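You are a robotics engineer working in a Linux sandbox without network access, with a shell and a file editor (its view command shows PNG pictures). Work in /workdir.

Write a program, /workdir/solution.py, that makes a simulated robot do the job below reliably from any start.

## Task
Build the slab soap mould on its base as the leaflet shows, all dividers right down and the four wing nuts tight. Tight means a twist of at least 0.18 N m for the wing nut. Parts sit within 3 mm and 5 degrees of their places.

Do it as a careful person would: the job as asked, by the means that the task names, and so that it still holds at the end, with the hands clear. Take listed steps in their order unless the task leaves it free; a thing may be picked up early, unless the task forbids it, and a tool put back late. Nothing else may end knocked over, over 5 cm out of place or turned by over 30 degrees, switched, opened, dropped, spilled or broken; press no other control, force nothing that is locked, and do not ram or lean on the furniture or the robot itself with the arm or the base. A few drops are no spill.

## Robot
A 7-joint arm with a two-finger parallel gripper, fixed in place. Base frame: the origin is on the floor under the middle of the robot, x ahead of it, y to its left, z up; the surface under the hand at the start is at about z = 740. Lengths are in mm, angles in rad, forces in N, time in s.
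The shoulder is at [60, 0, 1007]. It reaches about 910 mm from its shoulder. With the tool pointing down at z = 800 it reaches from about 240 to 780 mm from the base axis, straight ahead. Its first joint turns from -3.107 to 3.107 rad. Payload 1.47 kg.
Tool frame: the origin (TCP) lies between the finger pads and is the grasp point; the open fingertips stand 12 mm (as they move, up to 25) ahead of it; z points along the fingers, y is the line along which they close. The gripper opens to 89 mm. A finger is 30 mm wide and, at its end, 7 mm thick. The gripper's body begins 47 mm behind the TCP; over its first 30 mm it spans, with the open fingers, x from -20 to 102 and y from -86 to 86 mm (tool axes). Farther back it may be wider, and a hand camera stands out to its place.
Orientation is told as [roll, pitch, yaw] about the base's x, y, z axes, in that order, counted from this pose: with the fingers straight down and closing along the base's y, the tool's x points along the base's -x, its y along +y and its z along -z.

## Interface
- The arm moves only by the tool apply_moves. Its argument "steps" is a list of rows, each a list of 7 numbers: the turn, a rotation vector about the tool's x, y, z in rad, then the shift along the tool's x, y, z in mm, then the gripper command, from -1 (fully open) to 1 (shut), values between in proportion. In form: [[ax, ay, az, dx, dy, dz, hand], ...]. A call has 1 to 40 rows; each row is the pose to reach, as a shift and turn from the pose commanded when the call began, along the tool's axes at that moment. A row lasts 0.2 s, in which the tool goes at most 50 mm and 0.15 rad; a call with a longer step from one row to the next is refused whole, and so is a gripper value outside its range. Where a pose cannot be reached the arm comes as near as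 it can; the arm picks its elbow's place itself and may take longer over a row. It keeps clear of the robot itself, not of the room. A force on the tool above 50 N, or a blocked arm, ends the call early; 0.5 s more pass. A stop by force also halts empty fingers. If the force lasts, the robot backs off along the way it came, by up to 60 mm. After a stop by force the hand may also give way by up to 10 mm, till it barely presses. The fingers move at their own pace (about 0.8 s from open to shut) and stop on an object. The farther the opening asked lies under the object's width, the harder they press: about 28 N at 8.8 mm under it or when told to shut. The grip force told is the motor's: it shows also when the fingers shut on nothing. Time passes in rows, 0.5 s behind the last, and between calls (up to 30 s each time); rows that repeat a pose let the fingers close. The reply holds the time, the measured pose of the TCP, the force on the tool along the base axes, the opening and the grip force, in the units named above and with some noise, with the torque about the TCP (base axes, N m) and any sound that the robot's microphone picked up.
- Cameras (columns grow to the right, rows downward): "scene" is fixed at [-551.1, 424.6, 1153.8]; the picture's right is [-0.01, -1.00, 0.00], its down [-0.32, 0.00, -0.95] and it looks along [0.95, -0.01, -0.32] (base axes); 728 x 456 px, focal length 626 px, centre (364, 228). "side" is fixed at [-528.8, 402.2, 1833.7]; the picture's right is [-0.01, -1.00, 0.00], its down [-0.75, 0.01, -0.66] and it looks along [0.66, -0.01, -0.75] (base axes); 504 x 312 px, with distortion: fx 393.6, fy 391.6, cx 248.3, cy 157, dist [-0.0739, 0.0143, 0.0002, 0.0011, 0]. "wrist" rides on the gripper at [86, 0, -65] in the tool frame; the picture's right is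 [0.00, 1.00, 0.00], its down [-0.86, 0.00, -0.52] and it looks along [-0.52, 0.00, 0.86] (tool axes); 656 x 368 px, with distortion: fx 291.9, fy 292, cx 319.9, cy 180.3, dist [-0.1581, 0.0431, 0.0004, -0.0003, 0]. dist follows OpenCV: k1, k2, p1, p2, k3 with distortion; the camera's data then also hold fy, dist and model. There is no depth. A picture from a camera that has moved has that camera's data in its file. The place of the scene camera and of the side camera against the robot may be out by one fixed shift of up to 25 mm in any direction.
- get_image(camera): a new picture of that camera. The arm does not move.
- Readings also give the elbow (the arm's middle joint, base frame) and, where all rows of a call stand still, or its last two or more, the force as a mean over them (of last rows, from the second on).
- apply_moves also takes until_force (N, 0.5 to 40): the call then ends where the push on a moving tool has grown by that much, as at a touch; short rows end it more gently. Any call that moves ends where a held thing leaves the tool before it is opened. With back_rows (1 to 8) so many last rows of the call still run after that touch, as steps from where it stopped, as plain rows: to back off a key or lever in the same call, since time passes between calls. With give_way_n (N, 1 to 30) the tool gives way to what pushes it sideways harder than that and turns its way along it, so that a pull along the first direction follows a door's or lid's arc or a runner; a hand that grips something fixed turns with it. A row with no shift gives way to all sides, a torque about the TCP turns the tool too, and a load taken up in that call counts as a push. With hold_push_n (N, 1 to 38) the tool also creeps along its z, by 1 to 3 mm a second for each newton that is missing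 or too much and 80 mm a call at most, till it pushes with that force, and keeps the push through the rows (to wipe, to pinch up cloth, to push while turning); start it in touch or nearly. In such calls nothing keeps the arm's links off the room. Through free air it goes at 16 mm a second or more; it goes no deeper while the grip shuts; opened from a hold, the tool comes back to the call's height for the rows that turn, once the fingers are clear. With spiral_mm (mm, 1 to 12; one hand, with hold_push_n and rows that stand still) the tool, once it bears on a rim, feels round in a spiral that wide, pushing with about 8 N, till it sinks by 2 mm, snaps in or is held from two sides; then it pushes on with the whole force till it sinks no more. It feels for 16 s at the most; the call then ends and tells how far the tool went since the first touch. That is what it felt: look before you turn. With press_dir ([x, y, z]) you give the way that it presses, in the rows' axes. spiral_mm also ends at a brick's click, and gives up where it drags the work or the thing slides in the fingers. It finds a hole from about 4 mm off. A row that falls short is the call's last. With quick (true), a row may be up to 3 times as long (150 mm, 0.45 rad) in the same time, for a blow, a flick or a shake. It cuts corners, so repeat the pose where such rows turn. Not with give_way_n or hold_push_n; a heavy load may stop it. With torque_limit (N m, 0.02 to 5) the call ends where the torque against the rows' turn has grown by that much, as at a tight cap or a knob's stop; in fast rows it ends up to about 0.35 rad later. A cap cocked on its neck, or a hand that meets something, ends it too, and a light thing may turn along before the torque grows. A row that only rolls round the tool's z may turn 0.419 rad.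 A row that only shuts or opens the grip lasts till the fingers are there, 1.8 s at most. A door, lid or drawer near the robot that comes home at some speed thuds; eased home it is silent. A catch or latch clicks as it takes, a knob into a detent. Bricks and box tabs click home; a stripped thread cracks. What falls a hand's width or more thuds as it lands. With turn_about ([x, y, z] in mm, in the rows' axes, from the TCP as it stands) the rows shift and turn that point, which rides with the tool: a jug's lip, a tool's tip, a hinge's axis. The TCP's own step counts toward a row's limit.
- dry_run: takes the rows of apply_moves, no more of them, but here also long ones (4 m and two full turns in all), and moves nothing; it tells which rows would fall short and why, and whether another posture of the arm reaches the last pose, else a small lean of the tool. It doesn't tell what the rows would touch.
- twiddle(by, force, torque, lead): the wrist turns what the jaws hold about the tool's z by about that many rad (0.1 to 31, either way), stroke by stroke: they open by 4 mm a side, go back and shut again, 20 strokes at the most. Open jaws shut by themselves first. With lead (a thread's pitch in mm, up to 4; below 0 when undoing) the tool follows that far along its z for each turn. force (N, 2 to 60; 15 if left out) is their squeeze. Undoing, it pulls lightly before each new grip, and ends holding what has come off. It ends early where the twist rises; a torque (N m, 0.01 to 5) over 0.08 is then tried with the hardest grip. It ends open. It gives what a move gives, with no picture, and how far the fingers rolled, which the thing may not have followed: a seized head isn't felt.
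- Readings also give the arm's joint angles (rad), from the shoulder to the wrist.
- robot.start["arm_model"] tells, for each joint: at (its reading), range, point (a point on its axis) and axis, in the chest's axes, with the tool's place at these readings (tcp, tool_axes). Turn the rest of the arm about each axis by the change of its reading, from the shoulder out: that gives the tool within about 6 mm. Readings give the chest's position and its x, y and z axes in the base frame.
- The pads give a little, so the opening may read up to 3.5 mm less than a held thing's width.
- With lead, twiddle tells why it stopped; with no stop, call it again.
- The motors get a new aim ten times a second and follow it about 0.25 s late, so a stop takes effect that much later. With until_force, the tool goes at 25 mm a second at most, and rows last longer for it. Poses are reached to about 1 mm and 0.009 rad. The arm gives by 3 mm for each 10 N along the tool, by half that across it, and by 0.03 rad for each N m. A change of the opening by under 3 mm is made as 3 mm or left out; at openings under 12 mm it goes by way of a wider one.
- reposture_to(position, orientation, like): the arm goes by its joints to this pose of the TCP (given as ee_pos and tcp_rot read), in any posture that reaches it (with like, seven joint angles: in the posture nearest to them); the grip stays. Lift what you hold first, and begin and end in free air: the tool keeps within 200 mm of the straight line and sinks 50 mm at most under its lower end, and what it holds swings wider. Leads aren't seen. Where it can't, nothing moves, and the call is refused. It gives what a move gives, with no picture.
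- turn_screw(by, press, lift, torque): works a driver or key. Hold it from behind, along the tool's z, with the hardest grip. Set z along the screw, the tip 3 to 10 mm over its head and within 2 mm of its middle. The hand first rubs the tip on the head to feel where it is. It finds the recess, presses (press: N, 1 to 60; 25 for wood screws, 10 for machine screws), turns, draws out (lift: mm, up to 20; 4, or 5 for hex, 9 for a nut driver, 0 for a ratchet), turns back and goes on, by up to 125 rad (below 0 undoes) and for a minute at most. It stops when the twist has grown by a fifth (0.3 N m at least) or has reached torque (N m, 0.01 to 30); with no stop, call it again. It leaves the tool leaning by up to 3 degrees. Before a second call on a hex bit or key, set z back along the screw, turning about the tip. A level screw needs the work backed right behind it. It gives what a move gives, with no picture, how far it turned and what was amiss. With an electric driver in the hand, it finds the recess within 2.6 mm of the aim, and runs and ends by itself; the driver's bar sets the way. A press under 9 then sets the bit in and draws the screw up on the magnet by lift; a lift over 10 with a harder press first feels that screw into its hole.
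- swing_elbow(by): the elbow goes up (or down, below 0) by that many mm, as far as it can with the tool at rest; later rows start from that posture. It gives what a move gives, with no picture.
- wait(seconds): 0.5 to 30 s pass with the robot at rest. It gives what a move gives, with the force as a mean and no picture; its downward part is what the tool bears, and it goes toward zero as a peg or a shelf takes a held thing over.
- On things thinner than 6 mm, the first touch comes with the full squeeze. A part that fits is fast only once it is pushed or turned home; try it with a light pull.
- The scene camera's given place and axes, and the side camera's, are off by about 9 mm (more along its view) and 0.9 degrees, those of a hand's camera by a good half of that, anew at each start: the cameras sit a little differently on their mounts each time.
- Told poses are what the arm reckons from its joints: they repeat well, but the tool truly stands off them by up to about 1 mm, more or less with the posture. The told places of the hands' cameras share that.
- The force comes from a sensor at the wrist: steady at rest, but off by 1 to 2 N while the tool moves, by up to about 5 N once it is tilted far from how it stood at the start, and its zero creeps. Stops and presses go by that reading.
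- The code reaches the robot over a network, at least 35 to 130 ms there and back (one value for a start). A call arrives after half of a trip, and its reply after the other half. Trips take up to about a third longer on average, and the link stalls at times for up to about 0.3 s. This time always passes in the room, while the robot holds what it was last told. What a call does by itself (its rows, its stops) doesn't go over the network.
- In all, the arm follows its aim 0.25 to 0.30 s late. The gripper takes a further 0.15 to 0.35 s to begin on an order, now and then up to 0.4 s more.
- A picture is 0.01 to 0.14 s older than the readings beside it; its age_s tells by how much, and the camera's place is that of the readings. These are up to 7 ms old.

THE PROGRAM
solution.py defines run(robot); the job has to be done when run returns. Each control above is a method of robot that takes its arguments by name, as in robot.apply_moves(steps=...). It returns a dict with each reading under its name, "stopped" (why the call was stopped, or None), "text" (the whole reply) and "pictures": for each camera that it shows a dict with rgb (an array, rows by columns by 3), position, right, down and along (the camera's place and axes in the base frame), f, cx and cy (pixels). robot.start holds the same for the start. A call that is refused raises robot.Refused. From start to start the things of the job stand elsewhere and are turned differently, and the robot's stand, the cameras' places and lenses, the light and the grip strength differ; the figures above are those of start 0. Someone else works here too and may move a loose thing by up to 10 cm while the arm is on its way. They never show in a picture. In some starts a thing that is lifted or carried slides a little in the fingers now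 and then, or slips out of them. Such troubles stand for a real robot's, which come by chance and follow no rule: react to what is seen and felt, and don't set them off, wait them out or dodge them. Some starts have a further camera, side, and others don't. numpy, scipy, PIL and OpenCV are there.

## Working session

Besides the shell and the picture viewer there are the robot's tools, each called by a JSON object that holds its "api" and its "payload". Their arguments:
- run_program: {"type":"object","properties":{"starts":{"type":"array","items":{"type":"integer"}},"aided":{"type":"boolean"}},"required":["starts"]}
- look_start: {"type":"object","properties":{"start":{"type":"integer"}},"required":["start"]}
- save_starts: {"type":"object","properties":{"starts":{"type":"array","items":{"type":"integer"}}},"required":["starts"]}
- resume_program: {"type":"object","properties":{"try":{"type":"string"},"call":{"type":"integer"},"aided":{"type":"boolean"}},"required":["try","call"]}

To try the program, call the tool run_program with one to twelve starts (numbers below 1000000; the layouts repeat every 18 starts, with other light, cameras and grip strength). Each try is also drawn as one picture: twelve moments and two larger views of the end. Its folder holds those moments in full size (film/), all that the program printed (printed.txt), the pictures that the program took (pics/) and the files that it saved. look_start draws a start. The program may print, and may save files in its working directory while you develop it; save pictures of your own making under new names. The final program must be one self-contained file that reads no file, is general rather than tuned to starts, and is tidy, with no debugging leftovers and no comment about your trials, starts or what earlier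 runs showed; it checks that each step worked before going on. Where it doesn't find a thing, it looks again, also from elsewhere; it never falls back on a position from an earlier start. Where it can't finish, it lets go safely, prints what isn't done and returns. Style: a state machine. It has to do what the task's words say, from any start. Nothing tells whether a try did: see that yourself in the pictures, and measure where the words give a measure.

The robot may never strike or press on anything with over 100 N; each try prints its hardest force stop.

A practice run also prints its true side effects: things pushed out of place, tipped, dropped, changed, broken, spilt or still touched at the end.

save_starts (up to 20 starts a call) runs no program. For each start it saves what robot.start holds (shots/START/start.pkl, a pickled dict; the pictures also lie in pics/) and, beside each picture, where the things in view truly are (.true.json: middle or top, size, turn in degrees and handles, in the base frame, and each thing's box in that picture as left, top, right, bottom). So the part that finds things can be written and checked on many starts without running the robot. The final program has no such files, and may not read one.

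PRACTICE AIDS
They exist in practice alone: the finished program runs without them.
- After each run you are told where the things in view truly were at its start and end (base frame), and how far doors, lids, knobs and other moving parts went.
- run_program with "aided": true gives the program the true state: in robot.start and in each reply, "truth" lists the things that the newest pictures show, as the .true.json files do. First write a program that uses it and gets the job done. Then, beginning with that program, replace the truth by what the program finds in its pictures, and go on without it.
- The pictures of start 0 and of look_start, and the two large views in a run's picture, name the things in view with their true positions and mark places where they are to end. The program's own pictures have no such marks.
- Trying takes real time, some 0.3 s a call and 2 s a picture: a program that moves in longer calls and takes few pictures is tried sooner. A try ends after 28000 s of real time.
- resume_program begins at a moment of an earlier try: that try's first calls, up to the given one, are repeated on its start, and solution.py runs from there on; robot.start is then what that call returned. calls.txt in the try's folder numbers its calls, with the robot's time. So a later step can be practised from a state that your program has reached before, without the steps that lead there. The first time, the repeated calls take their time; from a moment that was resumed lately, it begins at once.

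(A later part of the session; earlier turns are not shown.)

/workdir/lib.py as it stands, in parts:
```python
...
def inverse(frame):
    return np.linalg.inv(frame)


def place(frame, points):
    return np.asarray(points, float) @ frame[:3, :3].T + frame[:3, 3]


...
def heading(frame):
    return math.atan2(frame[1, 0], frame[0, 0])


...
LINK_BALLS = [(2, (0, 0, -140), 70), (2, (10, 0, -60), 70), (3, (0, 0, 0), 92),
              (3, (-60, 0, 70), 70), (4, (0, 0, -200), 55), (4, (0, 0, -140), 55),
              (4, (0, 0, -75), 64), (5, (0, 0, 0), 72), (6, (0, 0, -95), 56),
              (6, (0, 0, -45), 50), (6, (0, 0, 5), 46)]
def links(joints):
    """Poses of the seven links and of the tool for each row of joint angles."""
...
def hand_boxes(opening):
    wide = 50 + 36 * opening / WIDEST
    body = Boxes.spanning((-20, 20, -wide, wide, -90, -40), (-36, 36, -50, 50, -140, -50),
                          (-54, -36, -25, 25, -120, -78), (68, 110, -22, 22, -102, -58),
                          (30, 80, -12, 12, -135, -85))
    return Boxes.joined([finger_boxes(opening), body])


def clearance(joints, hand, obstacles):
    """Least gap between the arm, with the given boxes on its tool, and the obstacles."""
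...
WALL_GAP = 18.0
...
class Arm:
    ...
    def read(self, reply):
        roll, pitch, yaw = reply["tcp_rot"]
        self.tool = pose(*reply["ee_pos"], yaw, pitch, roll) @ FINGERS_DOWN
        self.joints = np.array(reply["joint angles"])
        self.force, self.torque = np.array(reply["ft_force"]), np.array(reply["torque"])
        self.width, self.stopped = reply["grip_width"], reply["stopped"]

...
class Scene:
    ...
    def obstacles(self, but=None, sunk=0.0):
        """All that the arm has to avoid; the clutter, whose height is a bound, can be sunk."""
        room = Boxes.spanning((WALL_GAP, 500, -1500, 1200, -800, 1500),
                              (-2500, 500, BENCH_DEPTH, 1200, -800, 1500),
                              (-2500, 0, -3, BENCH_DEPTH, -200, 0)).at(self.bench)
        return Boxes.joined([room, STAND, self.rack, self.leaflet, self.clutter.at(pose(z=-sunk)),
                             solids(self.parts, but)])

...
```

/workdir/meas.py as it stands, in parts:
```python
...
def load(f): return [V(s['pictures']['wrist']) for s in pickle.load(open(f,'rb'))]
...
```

{"api": "run_program", "payload": {"starts": [90,102,103,104,105,106,107,108,109,110,111,112], "aided": false}}

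```text
start 90: the program ran to its end; ended at 1869 s after 1061 calls; force stops 0; side effects: none; picture: runs/057_start90/film.png
truly, at the start (base frame, mm): mould base middle [361.0, 449.0, 791.0], turned -33.0 degrees; side board middle [170.0, 551.0, 765.0], turned -136.0 degrees; end board middle [138.0, 655.0, 765.0], turned -137.0 degrees; clamp bar middle [183.0, 356.0, 747.0], turned -139.0 degrees; side board middle [129.0, 591.0, 765.0], turned -137.0 degrees; end board middle [110.0, 711.0, 765.0], turned -123.0 degrees; clamp bar middle [366.0, 175.0, 747.0], turned 46.0 degrees; long divider middle [609.0, 194.0, 779.0], turned 42.0 degrees; long divider middle [631.0, 170.0, 779.0], turned 42.0 degrees; cross divider middle [523.0, 289.0, 779.0], turned 42.0 degrees; cross divider middle [545.0, 265.0, 779.0], turned 42.0 degrees; cross divider middle [566.0, 241.0, 779.0], turned 42.0 degrees; cross divider middle [588.0, 217.0, 779.0], turned 42.0 degrees; wing nut middle [378.0, 73.0, 748.0], turned 5.0 degrees; wing nut middle [472.0, 20.0, 748.0], turned -73.0 degrees; wing nut middle [500.0, 82.0, 750.0], turned 37.0 degrees
truly, at the end (base frame, mm): mould base middle [360.0, 448.0, 791.0], turned -33.0 degrees; side board middle [310.0, 373.0, 787.0], turned -33.0 degrees; end board middle [265.0, 511.0, 787.0], turned -123.0 degrees; clamp bar middle [471.0, 375.0, 819.0], turned -33.0 degrees; side board middle [410.0, 524.0, 787.0], turned 147.0 degrees; end board middle [456.0, 386.0, 787.0], turned 56.0 degrees; clamp bar middle [248.0, 522.0, 819.0], turned 147.0 degrees; long divider middle [346.0, 427.0, 795.0], turned -33.0 degrees; long divider middle [376.0, 472.0, 795.0], turned -33.0 degrees; cross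 divider middle [415.0, 413.0, 795.0], turned 56.0 degrees; cross divider middle [342.0, 461.0, 795.0], turned 57.0 degrees; cross divider middle [379.0, 437.0, 795.0], turned 56.0 degrees; cross divider middle [306.0, 486.0, 795.0], turned 57.0 degrees; wing nut middle [422.0, 299.0, 837.0], turned -82.0 degrees; wing nut middle [298.0, 597.0, 837.0], turned 127.0 degrees; wing nut middle [198.0, 447.0, 837.0], turned -51.0 degrees
Setback in grasp: the fingers missed the wing nut
Setback in grasp: the fingers missed the wing nut
The mould is built.

start 102: the program ran to its end; ended at 1726 s after 975 calls; force stops 0; side effects: none; picture: runs/057_start102/film.png
truly, at the start (base frame, mm): mould base middle [453.0, 471.0, 791.0], turned -41.0 degrees; side board middle [259.0, 584.0, 765.0], turned -138.0 degrees; end board middle [250.0, 717.0, 765.0], turned -130.0 degrees; clamp bar middle [291.0, 385.0, 747.0], turned 54.0 degrees; side board middle [225.0, 617.0, 765.0], turned -135.0 degrees; end board middle [81.0, 645.0, 765.0], turned -140.0 degrees; clamp bar middle [447.0, 205.0, 747.0], turned 57.0 degrees; long divider middle [692.0, 232.0, 779.0], turned 32.0 degrees; long divider middle [709.0, 205.0, 779.0], turned 32.0 degrees; cross divider middle [625.0, 341.0, 779.0], turned 32.0 degrees; cross divider middle [641.0, 314.0, 779.0], turned 32.0 degrees; cross divider middle [658.0, 287.0, 779.0], turned 32.0 degrees; cross divider middle [675.0, 259.0, 779.0], turned 32.0 degrees; wing nut middle [555.0, 67.0, 750.0], turned 27.0 degrees; wing nut middle [586.0, 23.0, 748.0], turned -82.0 degrees; wing nut middle [552.0, 119.0, 750.0], turned 47.0 degrees
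truly, at the end (base frame, mm): mould base middle [423.0, 437.0, 791.0], turned -41.0 degrees; side board middle [364.0, 369.0, 787.0], turned -41.0 degrees; end board middle [509.0, 362.0, 787.0], turned 49.0 degrees; clamp bar middle [323.0, 525.0, 819.0], turned 138.0 degrees; side board middle [483.0, 505.0, 787.0], turned 139.0 degrees; end board middle [337.0, 512.0, 787.0], turned -131.0 degrees; clamp bar middle [524.0, 349.0, 819.0], turned 139.0 degrees; long divider middle [441.0, 458.0, 795.0], turned -41.0 degrees; long divider middle [405.0, 417.0, 795.0], turned -41.0 degrees; cross divider middle [374.0, 481.0, 795.0], turned 49.0 degrees; cross divider middle [473.0, 395.0, 795.0], turned 49.0 degrees; cross divider middle [407.0, 452.0, 795.0], turned 49.0 degrees; cross divider middle [440.0, 423.0, 795.0], turned 49.0 degrees; wing nut middle [263.0, 457.0, 837.0], turned -54.0 degrees; wing nut middle [583.0, 416.0, 837.0], turned 98.0 degrees; wing nut middle [465.0, 281.0, 837.0], turned -82.0 degrees
Setback in grasp: the end board has left the fingers
The mould is built.

start 103: the program ran to its end; ended at 1598 s after 917 calls; force stops 0; side effects: none; picture: runs/057_start103/film.png
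truly, at the start (base frame, mm): mould base middle [396.0, 560.0, 791.0], turned -48.0 degrees; side board middle [195.0, 642.0, 765.0], turned -134.0 degrees; end board middle [89.0, 705.0, 765.0], turned -136.0 degrees; clamp bar middle [213.0, 466.0, 747.0], turned 47.0 degrees; side board middle [180.0, 733.0, 765.0], turned -134.0 degrees; end board middle [104.0, 818.0, 765.0], turned -131.0 degrees; clamp bar middle [379.0, 267.0, 747.0], turned 49.0 degrees; long divider middle [692.0, 326.0, 779.0], turned 36.0 degrees; long divider middle [711.0, 300.0, 779.0], turned 36.0 degrees; cross divider middle [617.0, 430.0, 779.0], turned 36.0 degrees; cross divider middle [636.0, 404.0, 779.0], turned 36.0 degrees; cross divider middle [655.0, 378.0, 779.0], turned 36.0 degrees; cross divider middle [673.0, 352.0, 779.0], turned 36.0 degrees; wing nut middle [483.0, 290.0, 750.0], turned 6.0 degrees; wing nut middle [580.0, 178.0, 748.0], turned 178.0 degrees; wing nut middle [512.0, 187.0, 750.0], turned 38.0 degrees
truly, at the end (base frame, mm): mould base middle [303.0, 477.0, 791.0], turned -50.0 degrees; side board middle [372.0, 536.0, 787.0], turned 130.0 degrees; end board middle [376.0, 390.0, 787.0], turned 40.0 degrees; clamp bar middle [217.0, 580.0, 819.0], turned 130.0 degrees; side board middle [234.0, 419.0, 787.0], turned -50.0 degrees; end board middle [229.0, 565.0, 787.0], turned -140.0 degrees; clamp bar middle [389.0, 375.0, 819.0], turned 130.0 degrees; long divider middle [324.0, 495.0, 795.0], turned -50.0 degrees; long divider middle [283.0, 460.0, 795.0], turned -50.0 degrees; cross divider middle [289.0, 495.0, 795.0], turned 40.0 degrees; cross divider middle [261.0, 528.0, 795.0], turned 40.0 degrees; cross divider middle [318.0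, 461.0, 795.0], turned 40.0 degrees; cross divider middle [346.0, 428.0, 795.0], turned 40.0 degrees; wing nut middle [148.0, 521.0, 837.0], turned -46.0 degrees; wing nut middle [285.0, 638.0, 837.0], turned 128.0 degrees; wing nut middle [321.0, 317.0, 837.0], turned -72.0 degrees
Setback in align: the cross divider has slid too far in the fingers
The mould is built.

start 104: the program ran to its end; ended at 1582 s after 923 calls; force stops 0; side effects: none; picture: runs/057_start104/film.png
truly, at the start (base frame, mm): mould base middle [390.0, 493.0, 791.0], turned -40.0 degrees; side board middle [194.0, 576.0, 765.0], turned -135.0 degrees; end board middle [119.0, 662.0, 765.0], turned -135.0 degrees; clamp bar middle [219.0, 387.0, 747.0], turned 58.0 degrees; side board middle [240.0, 723.0, 765.0], turned 44.0 degrees; end board middle [169.0, 766.0, 765.0], turned -138.0 degrees; clamp bar middle [382.0, 226.0, 747.0], turned 49.0 degrees; long divider middle [629.0, 231.0, 779.0], turned 46.0 degrees; long divider middle [652.0, 209.0, 779.0], turned 46.0 degrees; cross divider middle [536.0, 320.0, 779.0], turned 46.0 degrees; cross divider middle [559.0, 298.0, 779.0], turned 46.0 degrees; cross divider middle [582.0, 275.0, 779.0], turned 46.0 degrees; cross divider middle [606.0, 253.0, 779.0], turned 46.0 degrees; wing nut middle [459.0, 94.0, 748.0], turned 89.0 degrees; wing nut middle [488.0, 26.0, 748.0], turned 72.0 degrees; wing nut middle [532.0, 72.0, 748.0], turned -10.0 degrees
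truly, at the end (base frame, mm): mould base middle [369.0, 466.0, 791.0], turned -40.0 degrees; side board middle [311.0, 397.0, 787.0], turned -40.0 degrees; end board middle [283.0, 540.0, 787.0], turned -130.0 degrees; clamp bar middle [470.0, 379.0, 819.0], turned 140.0 degrees; side board middle [427.0, 535.0, 787.0], turned 140.0 degrees; end board middle [456.0, 392.0, 787.0], turned 50.0 degrees; clamp bar middle [267.0, 553.0, 819.0], turned 140.0 degrees; long divider middle [387.0, 487.0, 795.0], turned 140.0 degrees; long divider middle [352.0, 446.0, 795.0], turned 140.0 degrees; cross divider middle [319.0, 509.0, 795.0], turned 50.0 degrees; cross divider middle [353.0, 481.0, 795.0], turned -130.0 degrees; cross divider middle [386.0, 453.0, 795.0], turned -130.0 degrees; cross divider middle [420.0, 424.0, 795.0], turned -130.0 degrees; wing nut middle [208.0, 484.0, 837.0], turned -48.0 degrees; wing nut middle [413.0, 310.0, 837.0], turned -78.0 degrees; wing nut middle [325.0, 621.0, 837.0], turned 128.0 degrees
The mould is built.

start 105: the program ran to its end; ended at 1412 s after 813 calls; force stops 0; side effects: none; picture: runs/057_start105/film.png
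truly, at the start (base frame, mm): mould base middle [405.0, 418.0, 791.0], turned -45.0 degrees; side board middle [215.0, 586.0, 765.0], turned -138.0 degrees; end board middle [98.0, 562.0, 765.0], turned -133.0 degrees; clamp bar middle [232.0, 351.0, 747.0], turned 34.0 degrees; side board middle [105.0, 330.0, 765.0], turned -48.0 degrees; end board middle [54.0, 615.0, 765.0], turned -140.0 degrees; clamp bar middle [384.0, 175.0, 747.0], turned 65.0 degrees; long divider middle [656.0, 188.0, 779.0], turned 59.0 degrees; long divider middle [684.0, 172.0, 779.0], turned 59.0 degrees; cross divider middle [546.0, 254.0, 779.0], turned 59.0 degrees; cross divider middle [574.0, 237.0, 779.0], turned 59.0 degrees; cross divider middle [601.0, 221.0, 779.0], turned 59.0 degrees; cross divider middle [629.0, 205.0, 779.0], turned 59.0 degrees; wing nut middle [451.0, 17.0, 750.0], turned 25.0 degrees; wing nut middle [506.0, -34.0, 750.0], turned 31.0 degrees; wing nut middle [509.0, 48.0, 750.0], turned 63.0 degrees
truly, at the end (base frame, mm): mould base middle [405.0, 418.0, 791.0], turned -45.0 degrees; side board middle [469.0, 481.0, 787.0], turned 135.0 degrees; end board middle [326.0, 500.0, 787.0], turned -135.0 degrees; clamp bar middle [311.0, 514.0, 819.0], turned 135.0 degrees; side board middle [341.0, 354.0, 787.0], turned -45.0 degrees; end board middle [486.0, 337.0, 787.0], turned 44.0 degrees; clamp bar middle [499.0, 323.0, 819.0], turned 135.0 degrees; long divider middle [425.0, 437.0, 795.0], turned 135.0 degrees; long divider middle [386.0, 399.0, 795.0], turned 135.0 degrees; cross divider middle [359.0, 465.0, 795.0], turned -135.0 degrees; cross divider middle [452.0, 372.0, 795.0], turned -135.0 degrees; cross divider middle [421.0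, 402.0, 795.0], turned -135.0 degrees; cross divider middle [391.0, 434.0, 795.0], turned -135.0 degrees; wing nut middle [563.0, 386.0, 837.0], turned -84.0 degrees; wing nut middle [246.0, 450.0, 837.0], turned -53.0 degrees; wing nut middle [435.0, 259.0, 837.0], turned -84.0 degrees
The mould is built.

start 106: the program ran to its end; ended at 1986 s after 1100 calls; force stops 0; side effects: none; picture: runs/057_start106/film.png
truly, at the start (base frame, mm): mould base middle [391.0, 547.0, 791.0], turned -42.0 degrees; side board middle [175.0, 617.0, 765.0], turned -131.0 degrees; end board middle [70.0, 687.0, 765.0], turned -133.0 degrees; clamp bar middle [224.0, 447.0, 747.0], turned 52.0 degrees; side board middle [167.0, 691.0, 765.0], turned -133.0 degrees; end board middle [62.0, 768.0, 765.0], turned -134.0 degrees; clamp bar middle [363.0, 245.0, 747.0], turned 45.0 degrees; long divider middle [651.0, 320.0, 779.0], turned 49.0 degrees; long divider middle [675.0, 299.0, 779.0], turned 49.0 degrees; cross divider middle [554.0, 403.0, 779.0], turned 49.0 degrees; cross divider middle [578.0, 382.0, 779.0], turned 49.0 degrees; cross divider middle [603.0, 362.0, 779.0], turned 49.0 degrees; cross divider middle [627.0, 341.0, 779.0], turned 49.0 degrees; wing nut middle [458.0, 241.0, 748.0], turned -156.0 degrees; wing nut middle [529.0, 133.0, 750.0], turned 41.0 degrees; wing nut middle [412.0, 294.0, 750.0], turned 87.0 degrees
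truly, at the end (base frame, mm): mould base middle [333.0, 481.0, 791.0], turned -42.0 degrees; side board middle [394.0, 548.0, 787.0], turned 138.0 degrees; end board middle [249.0, 558.0, 787.0], turned -132.0 degrees; clamp bar middle [235.0, 572.0, 819.0], turned 138.0 degrees; side board middle [273.0, 415.0, 787.0], turned -42.0 degrees; end board middle [417.0, 405.0, 787.0], turned 48.0 degrees; clamp bar middle [432.0, 391.0, 819.0], turned 138.0 degrees; long divider middle [352.0, 501.0, 795.0], turned 138.0 degrees; long divider middle [316.0, 461.0, 795.0], turned 138.0 degrees; cross divider middle [286.0, 526.0, 795.0], turned -132.0 degrees; cross divider middle [350.0, 467.0, 795.0], turned -132.0 degrees; cross divider middle [318.0, 497.0, 795.0], turned -132.0 degrees; cross divider middle [383.0, 437.0, 795.0], turned -132.0 degrees; wing nut middle [493.0, 458.0, 837.0], turned 105.0 degrees; wing nut middle [174.0, 505.0, 837.0], turned -49.0 degrees; wing nut middle [372.0, 324.0, 837.0], turned -76.0 degrees
Setback in grasp: the clamp bar has left the fingers
Setback in set_down: the wing nut has left the fingers
Setback in carry: the arm was stopped on its way (the held thing left the tool; the commanded pose is now the measured one)
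Setback in sight_nut: the wing nut is not where it was
The mould is built.

start 107: the program ran to its end; ended at 1506 s after 814 calls; force stops 0; side effects: none; picture: runs/057_start107/film.png
truly, at the start (base frame, mm): mould base middle [373.0, 476.0, 791.0], turned 132.0 degrees; side board middle [207.0, 590.0, 765.0], turned -138.0 degrees; end board middle [119.0, 662.0, 765.0], turned -131.0 degrees; clamp bar middle [204.0, 379.0, 747.0], turned 58.0 degrees; side board middle [211.0, 686.0, 765.0], turned -132.0 degrees; end board middle [76.0, 691.0, 765.0], turned -131.0 degrees; clamp bar middle [370.0, 183.0, 747.0], turned 54.0 degrees; long divider middle [655.0, 263.0, 779.0], turned 36.0 degrees; long divider middle [674.0, 238.0, 779.0], turned 36.0 degrees; cross divider middle [579.0, 366.0, 779.0], turned 36.0 degrees; cross divider middle [598.0, 341.0, 779.0], turned 36.0 degrees; cross divider middle [617.0, 315.0, 779.0], turned 36.0 degrees; cross divider middle [636.0, 289.0, 779.0], turned 36.0 degrees; wing nut middle [564.0, 124.0, 750.0], turned 25.0 degrees; wing nut middle [507.0, 77.0, 750.0], turned 44.0 degrees; wing nut middle [480.0, 188.0, 750.0], turned 20.0 degrees
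truly, at the end (base frame, mm): mould base middle [356.0, 459.0, 791.0], turned 132.0 degrees; side board middle [290.0, 398.0, 787.0], turned -48.0 degrees; end board middle [280.0, 544.0, 787.0], turned -138.0 degrees; clamp bar middle [446.0, 360.0, 819.0], turned 132.0 degrees; side board middle [423.0, 519.0, 787.0], turned 132.0 degrees; end board middle [434.0, 375.0, 787.0], turned 42.0 degrees; clamp bar middle [266.0, 558.0, 819.0], turned 132.0 degrees; long divider middle [337.0, 441.0, 795.0], turned -48.0 degrees; long divider middle [377.0, 478.0, 795.0], turned -48.0 degrees; cross divider middle [313.0, 508.0, 795.0], turned 42.0 degrees; cross divider middle [372.0, 443.0, 795.0], turned 42.0 degrees; cross divider middle [402.0, 410.0, 795.0], turned 42.0 degrees; cross divider middle [342.0, 476.0, 795.0], turned 42.0 degrees; wing nut middle [513.0, 420.0, 837.0], turned -78.0 degrees; wing nut middle [379.0, 299.0, 837.0], turned -78.0 degrees; wing nut middle [199.0, 497.0, 837.0], turned -49.0 degrees
The mould is built.

start 108: the program ran to its end; ended at 1829 s after 1032 calls; force stops 0; side effects: none; picture: runs/057_start108/film.png
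truly, at the start (base frame, mm): mould base middle [361.0, 449.0, 791.0], turned -33.0 degrees; side board middle [170.0, 551.0, 765.0], turned -136.0 degrees; end board middle [138.0, 655.0, 765.0], turned -137.0 degrees; clamp bar middle [183.0, 356.0, 747.0], turned -139.0 degrees; side board middle [129.0, 591.0, 765.0], turned -137.0 degrees; end board middle [110.0, 711.0, 765.0], turned -123.0 degrees; clamp bar middle [366.0, 175.0, 747.0], turned 46.0 degrees; long divider middle [609.0, 194.0, 779.0], turned 42.0 degrees; long divider middle [631.0, 170.0, 779.0], turned 42.0 degrees; cross divider middle [523.0, 289.0, 779.0], turned 42.0 degrees; cross divider middle [545.0, 265.0, 779.0], turned 42.0 degrees; cross divider middle [566.0, 241.0, 779.0], turned 42.0 degrees; cross divider middle [588.0, 217.0, 779.0], turned 42.0 degrees; wing nut middle [378.0, 73.0, 748.0], turned 5.0 degrees; wing nut middle [472.0, 20.0, 748.0], turned -73.0 degrees; wing nut middle [500.0, 82.0, 750.0], turned 37.0 degrees
truly, at the end (base frame, mm): mould base middle [360.0, 449.0, 791.0], turned -33.0 degrees; side board middle [311.0, 374.0, 787.0], turned -33.0 degrees; end board middle [265.0, 512.0, 787.0], turned -123.0 degrees; clamp bar middle [472.0, 377.0, 819.0], turned -33.0 degrees; side board middle [410.0, 525.0, 787.0], turned 147.0 degrees; end board middle [457.0, 388.0, 787.0], turned 57.0 degrees; clamp bar middle [248.0, 523.0, 819.0], turned 147.0 degrees; long divider middle [376.0, 472.0, 795.0], turned -33.0 degrees; long divider middle [346.0, 427.0, 795.0], turned -33.0 degrees; cross divider middle [416.0, 414.0, 795.0], turned 57.0 degrees; cross divider middle [379.0, 438.0, 795.0], turned 57.0 degrees; cross divider middle [306.0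, 485.0, 795.0], turned 57.0 degrees; cross divider middle [343.0, 462.0, 795.0], turned 57.0 degrees; wing nut middle [297.0, 597.0, 837.0], turned 129.0 degrees; wing nut middle [423.0, 300.0, 837.0], turned -81.0 degrees; wing nut middle [199.0, 447.0, 837.0], turned -46.0 degrees
Setback in carry: the arm was stopped on its way (the held thing left the tool; the commanded pose is now the measured one)
Setback in carry: the arm was stopped on its way (the arm was blocked; the commanded pose is now the measured one)
Setback in carry: the arm was stopped on its way (the arm was blocked; the commanded pose is now the measured one)
The mould is built.

start 109: the program ran to its end; ended at 1755 s after 975 calls; force stops 0; side effects: none; picture: runs/057_start109/film.png
truly, at the start (base frame, mm): mould base middle [383.0, 386.0, 791.0], turned -45.0 degrees; side board middle [220.0, 528.0, 765.0], turned -137.0 degrees; end board middle [107.0, 577.0, 765.0], turned -130.0 degrees; clamp bar middle [222.0, 239.0, 747.0], turned 45.0 degrees; side board middle [139.0, 543.0, 765.0], turned -136.0 degrees; end board middle [92.0, 666.0, 765.0], turned -135.0 degrees; clamp bar middle [413.0, 150.0, 747.0], turned 44.0 degrees; long divider middle [614.0, 157.0, 779.0], turned 45.0 degrees; long divider middle [636.0, 134.0, 779.0], turned 45.0 degrees; cross divider middle [523.0, 247.0, 779.0], turned 45.0 degrees; cross divider middle [546.0, 225.0, 779.0], turned 45.0 degrees; cross divider middle [569.0, 202.0, 779.0], turned 45.0 degrees; cross divider middle [591.0, 180.0, 779.0], turned 45.0 degrees; wing nut middle [445.0, 30.0, 748.0], turned -23.0 degrees; wing nut middle [473.0, -14.0, 750.0], turned 30.0 degrees; wing nut middle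 [532.0, 18.0, 750.0], turned 37.0 degrees
truly, at the end (base frame, mm): mould base middle [382.0, 386.0, 791.0], turned -45.0 degrees; side board middle [320.0, 322.0, 787.0], turned -45.0 degrees; end board middle [464.0, 306.0, 787.0], turned 45.0 degrees; clamp bar middle [477.0, 292.0, 819.0], turned 135.0 degrees; side board middle [446.0, 450.0, 787.0], turned 135.0 degrees; end board middle [302.0, 467.0, 787.0], turned -135.0 degrees; clamp bar middle [287.0, 481.0, 819.0], turned 135.0 degrees; long divider middle [402.0, 406.0, 795.0], turned 135.0 degrees; long divider middle [364.0, 367.0, 795.0], turned 135.0 degrees; cross divider middle [368.0, 401.0, 795.0], turned -135.0 degrees; cross divider middle [429.0, 340.0, 795.0], turned -135.0 degrees; cross divider middle [399.0, 371.0, 795.0], turned 45.0 degrees; cross divider middle [336.0, 433.0, 795.0], turned 45.0 degrees; wing nut middle [350.0, 544.0, 837.0], turned -60.0 degrees; wing nut middle [224.0, 416.0, 837.0], turned -53.0 degrees; wing nut middle [414.0, 228.0, 837.0], turned -89.0 degrees
Setback in align: the end board has slid too far in the fingers
Setback in align: the end board has slid too far in the fingers
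Setback in grasp: the fingers missed the wing nut
The mould is built.

start 110: the program ran to its end; ended at 1582 s after 916 calls; force stops 0; side effects: none; picture: runs/057_start110/film.png
truly, at the start (base frame, mm): mould base middle [389.0, 355.0, 791.0], turned -44.0 degrees; side board middle [324.0, 566.0, 765.0], turned -137.0 degrees; end board middle [161.0, 576.0, 765.0], turned -137.0 degrees; clamp bar middle [193.0, 303.0, 747.0], turned 55.0 degrees; side board middle [222.0, 541.0, 765.0], turned -133.0 degrees; end board middle [103.0, 594.0, 765.0], turned -135.0 degrees; clamp bar middle [385.0, 134.0, 747.0], turned 41.0 degrees; long divider middle [650.0, 129.0, 779.0], turned 38.0 degrees; long divider middle [669.0, 104.0, 779.0], turned 38.0 degrees; cross divider middle [571.0, 230.0, 779.0], turned 38.0 degrees; cross divider middle [590.0, 205.0, 779.0], turned 38.0 degrees; cross divider middle [610.0, 180.0, 779.0], turned 38.0 degrees; cross divider middle [630.0, 155.0, 779.0], turned 38.0 degrees; wing nut middle [462.0, 7.0, 750.0], turned 41.0 degrees; wing nut middle [511.0, -39.0, 748.0], turned -129.0 degrees; wing nut middle [515.0, 68.0, 750.0], turned 40.0 degrees
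truly, at the end (base frame, mm): mould base middle [388.0, 354.0, 791.0], turned -44.0 degrees; side board middle [450.0, 419.0, 787.0], turned 136.0 degrees; end board middle [306.0, 433.0, 787.0], turned -134.0 degrees; clamp bar middle [292.0, 447.0, 819.0], turned 136.0 degrees; side board middle [325.0, 289.0, 787.0], turned -44.0 degrees; end board middle [470.0, 276.0, 787.0], turned 46.0 degrees; clamp bar middle [484.0, 261.0, 819.0], turned -44.0 degrees; long divider middle [369.0, 335.0, 795.0], turned -44.0 degrees; long divider middle [407.0, 374.0, 795.0], turned -44.0 degrees; cross divider middle [341.0, 400.0, 795.0], turned 46.0 degrees; cross divider middle [373.0, 370.0, 795.0], turned -134.0 degrees; cross divider middle [404.0, 339.0, 795.0], turned -134.0 degrees; cross divider middle [436.0, 308.0, 795.0], turned 46.0 degrees; wing nut middle [229.0, 381.0, 837.0], turned -52.0 degrees; wing nut middle [354.0, 511.0, 837.0], turned 117.0 degrees; wing nut middle [422.0, 196.0, 837.0], turned -91.0 degrees
Setback in grasp: the clamp bar is not between the fingers as it should be
The mould is built.

start 111: the program ran to its end; ended at 1482 s after 810 calls; force stops 0; side effects: none; picture: runs/057_start111/film.png
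truly, at the start (base frame, mm): mould base middle [394.0, 413.0, 791.0], turned -36.0 degrees; side board middle [229.0, 560.0, 765.0], turned -135.0 degrees; end board middle [179.0, 635.0, 765.0], turned -131.0 degrees; clamp bar middle [158.0, 317.0, 747.0], turned 51.0 degrees; side board middle [146.0, 544.0, 765.0], turned -134.0 degrees; end board middle [47.0, 620.0, 765.0], turned -129.0 degrees; clamp bar middle [363.0, 119.0, 747.0], turned 46.0 degrees; long divider middle [666.0, 199.0, 779.0], turned 34.0 degrees; long divider middle [684.0, 173.0, 779.0], turned 34.0 degrees; cross divider middle [594.0, 305.0, 779.0], turned 34.0 degrees; cross divider middle [612.0, 279.0, 779.0], turned 34.0 degrees; cross divider middle [630.0, 252.0, 779.0], turned 34.0 degrees; cross divider middle [648.0, 226.0, 779.0], turned 34.0 degrees; wing nut middle [514.0, 103.0, 750.0], turned 44.0 degrees; wing nut middle [530.0, -19.0, 748.0], turned 45.0 degrees; wing nut middle [461.0, 146.0, 750.0], turned 52.0 degrees
truly, at the end (base frame, mm): mould base middle [394.0, 413.0, 791.0], turned -36.0 degrees; side board middle [341.0, 340.0, 787.0], turned -36.0 degrees; end board middle [302.0, 480.0, 787.0], turned -126.0 degrees; clamp bar middle [502.0, 334.0, 819.0], turned 144.0 degrees; side board middle [447.0, 486.0, 787.0], turned 144.0 degrees; end board middle [487.0, 346.0, 787.0], turned 54.0 degrees; clamp bar middle [285.0, 492.0, 819.0], turned 144.0 degrees; long divider middle [410.0, 435.0, 795.0], turned -36.0 degrees; long divider middle [379.0, 391.0, 795.0], turned -36.0 degrees; cross divider middle [448.0, 374.0, 795.0], turned 54.0 degrees; cross divider middle [341.0, 453.0, 795.0], turned 54.0 degrees; cross divider middle [377.0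, 427.0, 795.0], turned 54.0 degrees; cross divider middle [413.0, 400.0, 795.0], turned 54.0 degrees; wing nut middle [233.0, 418.0, 837.0], turned -53.0 degrees; wing nut middle [338.0, 564.0, 837.0], turned -57.0 degrees; wing nut middle [450.0, 261.0, 837.0], turned -86.0 degrees
The mould is built.

start 112: the program ran to its end; ended at 2085 s after 1186 calls; force stops 0; side effects: none; picture: runs/057_start112/film.png
truly, at the start (base frame, mm): mould base middle [413.0, 459.0, 791.0], turned -45.0 degrees; side board middle [281.0, 594.0, 765.0], turned -135.0 degrees; end board middle [142.0, 628.0, 765.0], turned -136.0 degrees; clamp bar middle [284.0, 366.0, 747.0], turned 42.0 degrees; side board middle [231.0, 629.0, 765.0], turned -131.0 degrees; end board middle [175.0, 731.0, 765.0], turned -127.0 degrees; clamp bar middle [449.0, 202.0, 747.0], turned 45.0 degrees; long divider middle [723.0, 296.0, 779.0], turned 53.0 degrees; long divider middle [749.0, 276.0, 779.0], turned 53.0 degrees; cross divider middle [621.0, 373.0, 779.0], turned 53.0 degrees; cross divider middle [647.0, 354.0, 779.0], turned 53.0 degrees; cross divider middle [672.0, 334.0, 779.0], turned 53.0 degrees; cross divider middle [698.0, 315.0, 779.0], turned 53.0 degrees; wing nut middle [603.0, 171.0, 750.0], turned 60.0 degrees; wing nut middle [598.0, 38.0, 750.0], turned 48.0 degrees; wing nut middle [613.0, 100.0, 750.0], turned 47.0 degrees
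truly, at the end (base frame, mm): mould base middle [396.0, 443.0, 791.0], turned -45.0 degrees; side board middle [332.0, 379.0, 787.0], turned -45.0 degrees; end board middle [316.0, 523.0, 787.0], turned -135.0 degrees; clamp bar middle [302.0, 537.0, 819.0], turned 135.0 degrees; side board middle [460.0, 506.0, 787.0], turned 135.0 degrees; end board middle [477.0, 362.0, 787.0], turned 45.0 degrees; clamp bar middle [490.0, 348.0, 819.0], turned 135.0 degrees; long divider middle [416.0, 462.0, 795.0], turned 135.0 degrees; long divider middle [378.0, 424.0, 795.0], turned 135.0 degrees; cross divider middle [444.0, 396.0, 795.0], turned -135.0 degrees; cross divider middle [382.0, 459.0, 795.0], turned -135.0 degrees; cross divider middle [413.0, 428.0, 795.0], turned -135.0 degrees; cross divider middle [351.0, 490.0, 795.0], turned -135.0 degrees; wing nut middle [427.0, 284.0, 837.0], turned -82.0 degrees; wing nut middle [366.0, 601.0, 837.0], turned 123.0 degrees; wing nut middle [238.0, 474.0, 837.0], turned -53.0 degrees
Setback in press: the long divider is not right down in its seat
Setback in grasp: the wing nut has left the fingers
The mould is built.
```

View /workdir/runs/057_start108/film.png

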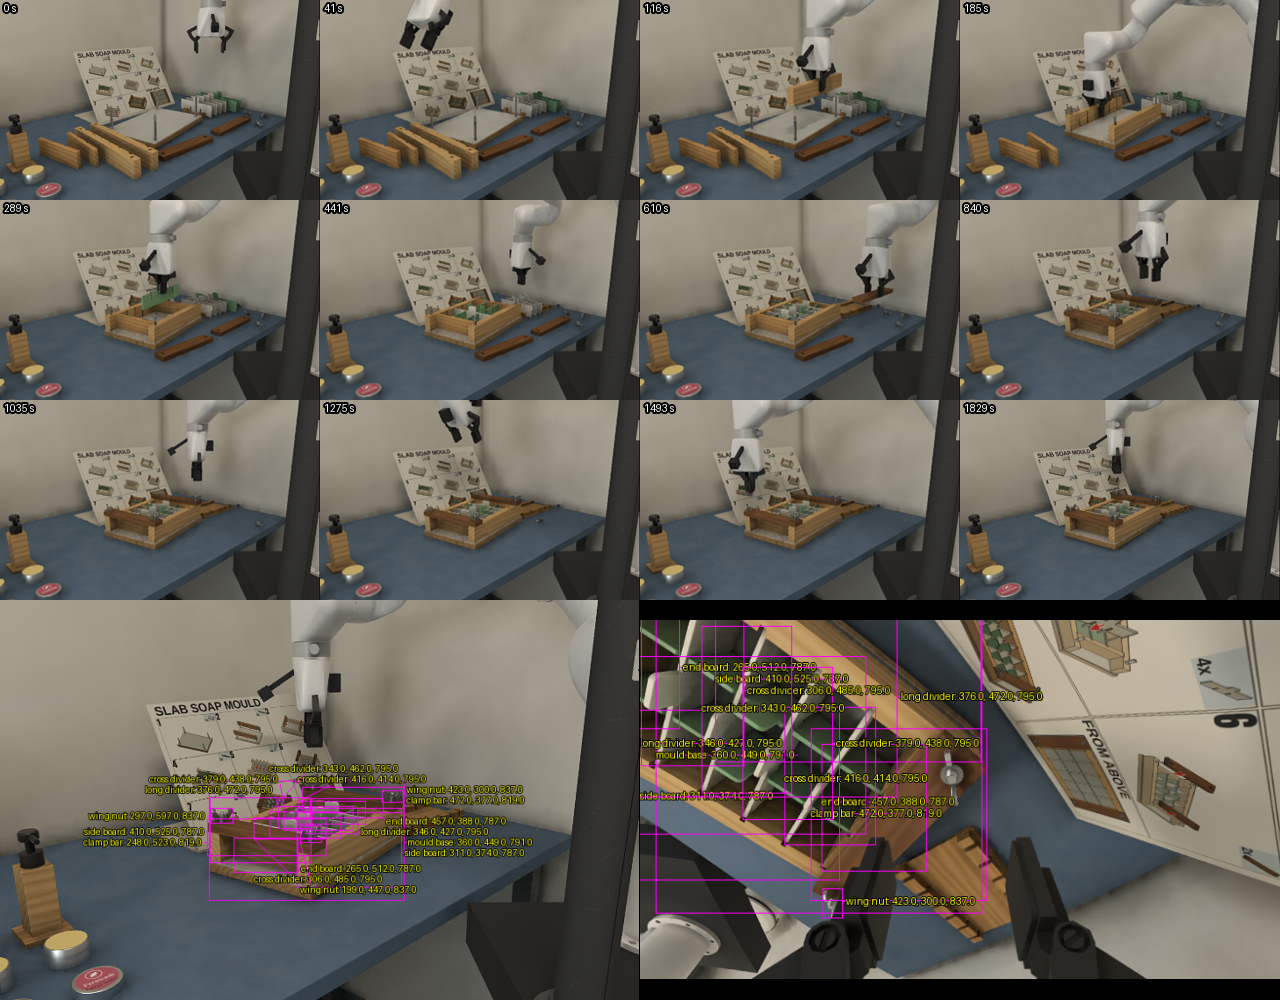

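```bash
cd /workdir && cat > q78.py <<'E'
import glob,os,json,sys
import numpy as np
run=sys.argv[1]; a,b=float(sys.argv[2]),float(sys.argv[3])
L=[l.split() for l in open(f'runs/{run}/calls.txt')]
calls=[(int(l[0]),float(l[1])) for l in L if 'get_image' in l]
pics=sorted((f for f in glob.glob(f'runs/{run}/pics/*.png') if not os.path.basename(f).startswith('000')),key=lambda f:int(os.path.basename(f).split('_')[0]))
for (c,t),p in zip(calls,pics):
    if a<t<b:
        j=json.load(open(p[:-4]+'.json')); P=np.array(j['position']); w=np.array(j['along']); h=P+w*(745-P[2])/w[2]
        print(c,round(t),h[:2].round().astype(int),round(np.linalg.norm(h-P)),end=' | ')
E
python3 q78.py 057_start108 60 1900; echo; awk '{print $4}' runs/057_start108/calls.txt | sort | uniq -c; grep -v -E "s (apply_moves|wait|get_image|reposture_to)$" runs/057_start108/calls.txt | head
```

```text
42 80 [355 468] 204 | 45 84 [341 446] 204 | 48 88 [364 430] 204 | 51 91 [379 452] 204 | 56 103 [161 543] 190 | 60 107 [189 569] 114 | 66 117 [358 343] 276 | 75 134 [333 359] 216 | 79 140 [120 583] 189 | 83 145 [149 610] 114 | 89 152 [364 556] 276 | 113 188 [388 537] 215 | 118 196 [129 647] 191 | 122 201 [157 673] 115 | 128 208 [244 480] 240 | 137 224 [252 490] 215 | 141 228 [ 89 680] 190 | 145 233 [111 713] 114 | 152 245 [490 438] 240 | 163 263 [483 428] 215 | 170 271 [648 185] 213 | 174 275 [619 160] 138 | 182 289 [383 403] 255 | 191 304 [370 411] 235 | 200 322 [625 209] 212 | 204 327 [596 183] 138 | 211 340 [415 447] 256 | 228 365 [404 454] 232 | 239 386 [605 233] 213 | 243 391 [576 207] 137 | 251 407 [367 499] 256 | 260 423 [361 489] 231 | 271 444 [562 281] 213 | 275 448 [533 255] 137 | 282 459 [406 475] 256 | 291 475 [397 466] 231 | 301 491 [583 256] 212 | 305 496 [554 230] 136 | 313 512 [331 525] 256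 | 322 528 [324 513] 231 | 333 550 [541 305] 213 | 337 554 [512 279] 137 | 344 562 [442 451] 256 | 353 579 [434 441] 231 | 364 600 [370 171] 177 | 368 604 [342 198] 102 | 376 615 [278 564] 264 | 387 633 [276 563] 262 | 391 640 [202 334] 177 | 395 644 [177 362] 102 | 402 657 [516 438] 264 | 411 672 [514 438] 262 | 418 682 [500  79] 170 | 423 692 [509  88] 188 | 433 707 [256 439] 276 | 499 845 [472  19] 169 | 503 856 [491  25] 183 | 524 889 [472  98] 175 | 530 897 [483  94] 189 | 541 910 [463 262] 275 | 606 1044 [379  73] 168 | 612 1054 [378  92] 183 | 632 1085 [473  97] 175 | 638 1094 [485  95] 188 | 650 1116 [475 102] 325 | 653 1120 [475 103] 326 | 657 1128 [474  97] 326 | 660 1131 [478  99] 326 | 663 1135 [397 235] 435 | 666 1140 [494  94] 415 | 669 1142 [445 228] 415 | 672 1145 [320 326] 416 | 675 1149 [318 413] 435 | 678 1152 [135 483] 435 | 682 1158 [275 369] 416 | 685 1160 [176 469] 415 | 688 1163 [ 63 552] 415 | 691 1165 [-36 653] 436 | 697 1202 [414 205] 169 | 701 1210 [433 208] 183 | 724 1247 [415 205] 324 | 727 1252 [414 205] 323 | 730 1256 [413 206] 323 | 733 1259 [413 203] 324 | 736 1263 [416 204] 323 | 739 1267 [439 375] 436 | 742 1271 [538 234] 416 | 745 1274 [488 369] 415 | 748 1276 [361 467] 415 | 752 1280 [361 552] 435 | 755 1284 [179 624] 436 | 759 1290 [318 510] 415 | 762 1293 [219 609] 415 | 765 1296 [107 693] 415 | 768 1298 [  8 792] 435 | 775 1340 [414 205] 168 | 779 1348 [433 208] 183 | 801 1382 [415 205] 323 | 804 1387 [414 207] 324 | 807 1390 [413 205] 324 | 810 1394 [414 204] 323 | 813 1398 [416 204] 324 | 816 1402 [354 318] 436 | 819 1406 [452 179] 415 | 822 1409 [403 312] 415 | 825 1412 [276 410] 415 | 829 1417 [275 496] 435 | 832 1419 [ 93 568] 435 | 836 1425 [233 453] 415 | 839 1428 [136 552] 415 | 842 1431 [ 23 637] 415 | 845 1433 [-76 737]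 435 | 851 1470 [431 222] 170 | 856 1478 [435 233] 189 | 865 1494 [354 582] 275 | 931 1638 [618  85] 167 | 936 1650 [640  54] 194 | 954 1682 [475 104] 175 | 960 1691 [484  98] 188 | 970 1703 [565 416] 276 | 
    515 apply_moves
    131 get_image
    253 reposture_to
    133 wait
```

```bash
cd /workdir && sed -n '700,724p;779,801p' runs/057_start108/calls.txt | tr '\n' ';'; cp solution.py final_057.py; cat > solution.py <<'E'
import cv2
def run(robot):
    print({k:v for k,v in robot.start.items() if k not in('pictures','arm_model','text')})
    print(robot.start['text'][-400:])
    r=robot.wait(seconds=0.5); print(r['text'])
    for c in ('scene','wrist'): robot.get_image(camera=c)
    try: robot.get_image(camera='side')
    except Exception as e: print(e)
E
```

```text
700 1210.2 s wait;701 1210.3 s get_image;702 1211.4 s apply_moves;703 1213.6 s apply_moves;704 1215.3 s apply_moves;705 1217.5 s apply_moves;706 1218.7 s apply_moves;707 1220.1 s reposture_to;708 1222.0 s reposture_to;709 1223.2 s reposture_to;710 1224.7 s reposture_to;711 1226.3 s wait;712 1227.8 s reposture_to;713 1229.0 s reposture_to;714 1230.2 s reposture_to;715 1231.1 s reposture_to;716 1232.5 s reposture_to;717 1235.5 s apply_moves;718 1237.6 s apply_moves;719 1239.0 s apply_moves;720 1240.7 s apply_moves;721 1244.5 s reposture_to;722 1246.3 s apply_moves;723 1247.3 s wait;724 1247.4 s get_image;779 1348.0 s get_image;780 1349.1 s apply_moves;781 1351.3 s apply_moves;782 1352.9 s apply_moves;783 1354.9 s apply_moves;784 1356.1 s apply_moves;785 1357.6 s reposture_to;786 1358.9 s reposture_to;787 1360.1 s reposture_to;788 1361.6 s reposture_to;789 1363.1 s wait;790 1364.6 s reposture_to;791 1365.8 s reposture_to;792 1367.1 s reposture_to;793 1368.0 s reposture_to;794 1369.3 s reposture_to;795 1372.5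 s apply_moves;796 1374.1 s apply_moves;797 1375.7 s apply_moves;798 1379.6 s reposture_to;799 1381.2 s apply_moves;800 1382.2 s wait;801 1382.3 s get_image;
```

{"api": "resume_program", "payload": {"try": "057_start108", "call": 710, "aided": true}}

```text
start 108: the program ran to its end; ended at 1226 s after 4 calls; force stops 0; side effects: slab nut is still touched; picture: runs/058_start108/film.png
truly, at the start (base frame, mm): mould base middle [361.0, 449.0, 791.0], turned -33.0 degrees; side board middle [170.0, 551.0, 765.0], turned -136.0 degrees; end board middle [138.0, 655.0, 765.0], turned -137.0 degrees; clamp bar middle [183.0, 356.0, 747.0], turned -139.0 degrees; side board middle [129.0, 591.0, 765.0], turned -137.0 degrees; end board middle [110.0, 711.0, 765.0], turned -123.0 degrees; clamp bar middle [366.0, 175.0, 747.0], turned 46.0 degrees; long divider middle [609.0, 194.0, 779.0], turned 42.0 degrees; long divider middle [631.0, 170.0, 779.0], turned 42.0 degrees; cross divider middle [523.0, 289.0, 779.0], turned 42.0 degrees; cross divider middle [545.0, 265.0, 779.0], turned 42.0 degrees; cross divider middle [566.0, 241.0, 779.0], turned 42.0 degrees; cross divider middle [588.0, 217.0, 779.0], turned 42.0 degrees; wing nut middle [378.0, 73.0, 748.0], turned 5.0 degrees; wing nut middle [472.0, 20.0, 748.0], turned -73.0 degrees; wing nut middle [500.0, 82.0, 750.0], turned 37.0 degrees
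truly, at the end (base frame, mm): mould base middle [361.0, 449.0, 791.0], turned -33.0 degrees; side board middle [311.0, 374.0, 787.0], turned -33.0 degrees; end board middle [266.0, 513.0, 787.0], turned -123.0 degrees; clamp bar middle [472.0, 376.0, 819.0], turned -33.0 degrees; side board middle [410.0, 524.0, 787.0], turned 147.0 degrees; end board middle [457.0, 387.0, 787.0], turned 57.0 degrees; clamp bar middle [249.0, 523.0, 819.0], turned 147.0 degrees; long divider middle [376.0, 472.0, 795.0], turned -33.0 degrees; long divider middle [346.0, 427.0, 795.0], turned -33.0 degrees; cross divider middle [416.0, 413.0, 795.0], turned 57.0 degrees; cross divider middle [379.0, 438.0, 795.0], turned 57.0 degrees; cross divider middle [306.0, 485.0, 795.0], turned 57.0 degrees; cross divider middle [343.0, 462.0, 795.0], turned 57.0 degrees; wing nut middle [447.0, 170.0, 802.0], turned -97.0 degrees; wing nut middle [423.0, 300.0, 837.0], turned -82.0 degrees; wing nut middle [199.0, 447.0, 837.0], turned -47.0 degrees
': 'side board', 'centre': [410.0, 524.0, 787.0], 'size': [308.0, 22.0, 50.0], 'yaw': 147.0, 'tilt': 0, 'foot_top_z': [762.0, 812.0]}, {'name': 'end board', 'centre': [457.0, 387.0, 787.0], 'size': [166.0, 12.0, 50.0], 'yaw': 57.0, 'tilt': 0, 'foot_top_z': [762.0, 812.0]}, {'name': 'clamp bar', 'centre': [249.0, 523.0, 819.0], 'size': [40.0, 210.0, 15.0], 'yaw': 147.0, 'tilt': 0, 'foot_top_z': [812.0, 827.0]}, {'name': 'long divider', 'centre': [376.0, 472.0, 795.0], 'size': [222.0, 4.0, 66.0], 'yaw': -33.0, 'tilt': 0, 'foot_top_z': [762.0, 828.0]}, {'name': 'long divider', 'centre': [346.0, 427.0, 795.0], 'size': [222.0, 4.0, 66.0], 'yaw': -33.0, 'tilt': 0, 'foot_top_z': [762.0, 828.0]}, {'name': 'cross divider', 'centre': [416.0, 413.0, 795.0],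 'size': [166.0, 4.0, 66.0], 'yaw': 57.0, 'tilt': 0, 'foot_top_z': [762.0, 828.0]}, {'name': 'cross divider', 'centre': [379.0, 438.0, 795.0], 'size': [166.0, 4.0, 66.0], 'yaw': 57.0, 'tilt': 0, 'foot_top_z': [762.0, 828.0]}, {'name': 'cross divider', 'centre': [306.0, 485.0, 795.0], 'size': [166.0, 4.0, 66.0], 'yaw': 57.0, 'tilt': 0, 'foot_top_z': [762.0, 828.0]}, {'name': 'cross divider', 'centre': [343.0, 462.0, 795.0], 'size': [166.0, 4.0, 66.0], 'yaw': 57.0, 'tilt': 0, 'foot_top_z': [762.0, 828.0]}, {'name': 'wing nut', 'centre': [447.0, 170.0, 802.0], 'size': [39.0, 16.0, 20.0], 'yaw': -97.0, 'tilt': 21, 'foot_top_z': [788.0, 816.0]}, {'name': 'wing nut', 'centre': [423.0, 300.0, 837.0], 'size': [39.0, 16.0, 20.0], 'yaw': -82.0, 'tilt': 0, 'foot_top_z': [827.0, 847.0]}, {'name': 'wing nut', 'centre': [199.0, 447.0, 837.0], 'size': [39.0, 16.0, 20.0], 'yaw': -47.0, 'tilt': 0, 'foot_top_z': [827.0, 847.0]}]}
[-0.02, -0.18, 0.0]
grip_width: 37.6
grip_force: 26.7
joint angles: [0.096, 0.986, 0.375, 1.197, -0.072, 1.97, -2.838]
elbow: [328.0, 45.0, 1128.0]
the forearm leant on something, up to 35 N
chest position: [-0.1, 0.0, 1006.9]
chest axes: [[1.0, -0.0001, 0.0001], [0.0001, 1.0, -0.0001], [-0.0001, 0.0001, 1.0]]
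stops so far: 1
stopped: the arm was blocked; the commanded pose is now the measured one
time_s: 1225.8
ee_pos: [462.5, 173.1, 814.5]
tcp_rot: [-0.005, 0.989, 0.173]
ft_force: [-0.5, 0.0, 0.5]
mean force: [-0.45, 0.0, 0.63]
torque: [-0.02, -0.17, -0.01]
grip_width: 37.6
grip_force: 26.6
joint angles: [0.094, 0.986, 0.375, 1.199, -0.072, 1.969, -2.836]
elbow: [328.0, 45.0, 1128.0]
chest position: [-0.1, 0.1, 1006.9]
chest axes: [[1.0, 0.0, 0.0], [0.0, 1.0, -0.0001], [0.0, 0.0001, 1.0]]
stops so far: 1
```

```bash
cd /workdir && cp final_057.py solution.py; ls runs/058_start108/pics | tail -8; python3 - <<'E'
import cv2,glob,numpy as np
P=sorted(glob.glob('runs/058_start108/pics/*.png'),key=lambda f:int(f.split('/')[-1].split('_')[0]))[-3:]
print(P)
ims=[cv2.resize(cv2.imread(p),None,fx=1.4,fy=1.4) for p in P]
h=max(i.shape[0] for i in ims)
cv2.imwrite('v/m.jpg',np.hstack([cv2.copyMakeBorder(i,0,h-i.shape[0],0,0,0) for i in ims[:2]]))
E
cat > q79.py <<'E'
__name__='x'
exec(open('/workdir/q74.py').read())
q=np.array([0.096, 0.986, 0.375, 1.197, -0.072, 1.97, -2.838])
ch=links(q)[0]
print(np.degrees(heading(sc.bench)),sc.bench[:3,3])
for l,m,r in LINK_BALLS:
    p=place(ch[l],m); print(l,m,r,p.round(),'bench',place(inverse(sc.bench),p).round(), 'wall gap',round(WALL_GAP-place(inverse(sc.bench),p)[0]-r))
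print(clearance(q,hand_boxes(38),sc.obstacles()))
E
python3 q79.py; grep -l -r "leant" runs/*/log.txt | head -20
```

```text
769_scene.json
769_scene.png
770_wrist.json
770_wrist.png
771_side.json
771_side.png
['runs/058_start108/pics/769_scene.png', 'runs/058_start108/pics/770_wrist.png', 'runs/058_start108/pics/771_side.png']
bench coords [array([-65.,  59.,   8.]), array([-170.,   32.,    8.]), array([-89., 124.,  10.]), array([-10., 209.,   8.])]
-45.0 [473.82 -72.18 740.  ]
2 (0, 0, -140) 70 [ 187.   12. 1091.] bench [-263. -143.  351.] wall gap 211
2 (10, 0, -60) 70 [ 258.   23. 1128.] bench [-220.  -85.  388.] wall gap 168
3 (0, 0, 0) 92 [ 328.   45. 1128.] bench [-186.  -20.  388.] wall gap 112
3 (-60, 0, 70) 70 [ 416.   70. 1139.] bench [-141.   60.  399.] wall gap 89
4 (0, 0, -200) 55 [ 481.   98. 1116.] bench [-115.  126.  376.] wall gap 78
4 (0, 0, -140) 55 [ 526.  123. 1084.] bench [-101.  175.  344.] wall gap 64
4 (0, 0, -75) 64 [ 574.  150. 1051.] bench [-86. 228. 311.] wall gap 40
5 (0, 0, 0) 72 [ 630.  181. 1011.] bench [-69. 290. 271.] wall gap 15
6 (0, 0, -95) 56 [664. 210. 950.] bench [-65. 334. 210.] wall gap 27
6 (0, 0, -45) 50 [623. 203. 922.] bench [-89. 300. 182.] wall gap 57
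6 (0, 0, 5) 46 [582. 195. 895.] bench [-113.  265.  155.] wall gap 85
[14.53]
```

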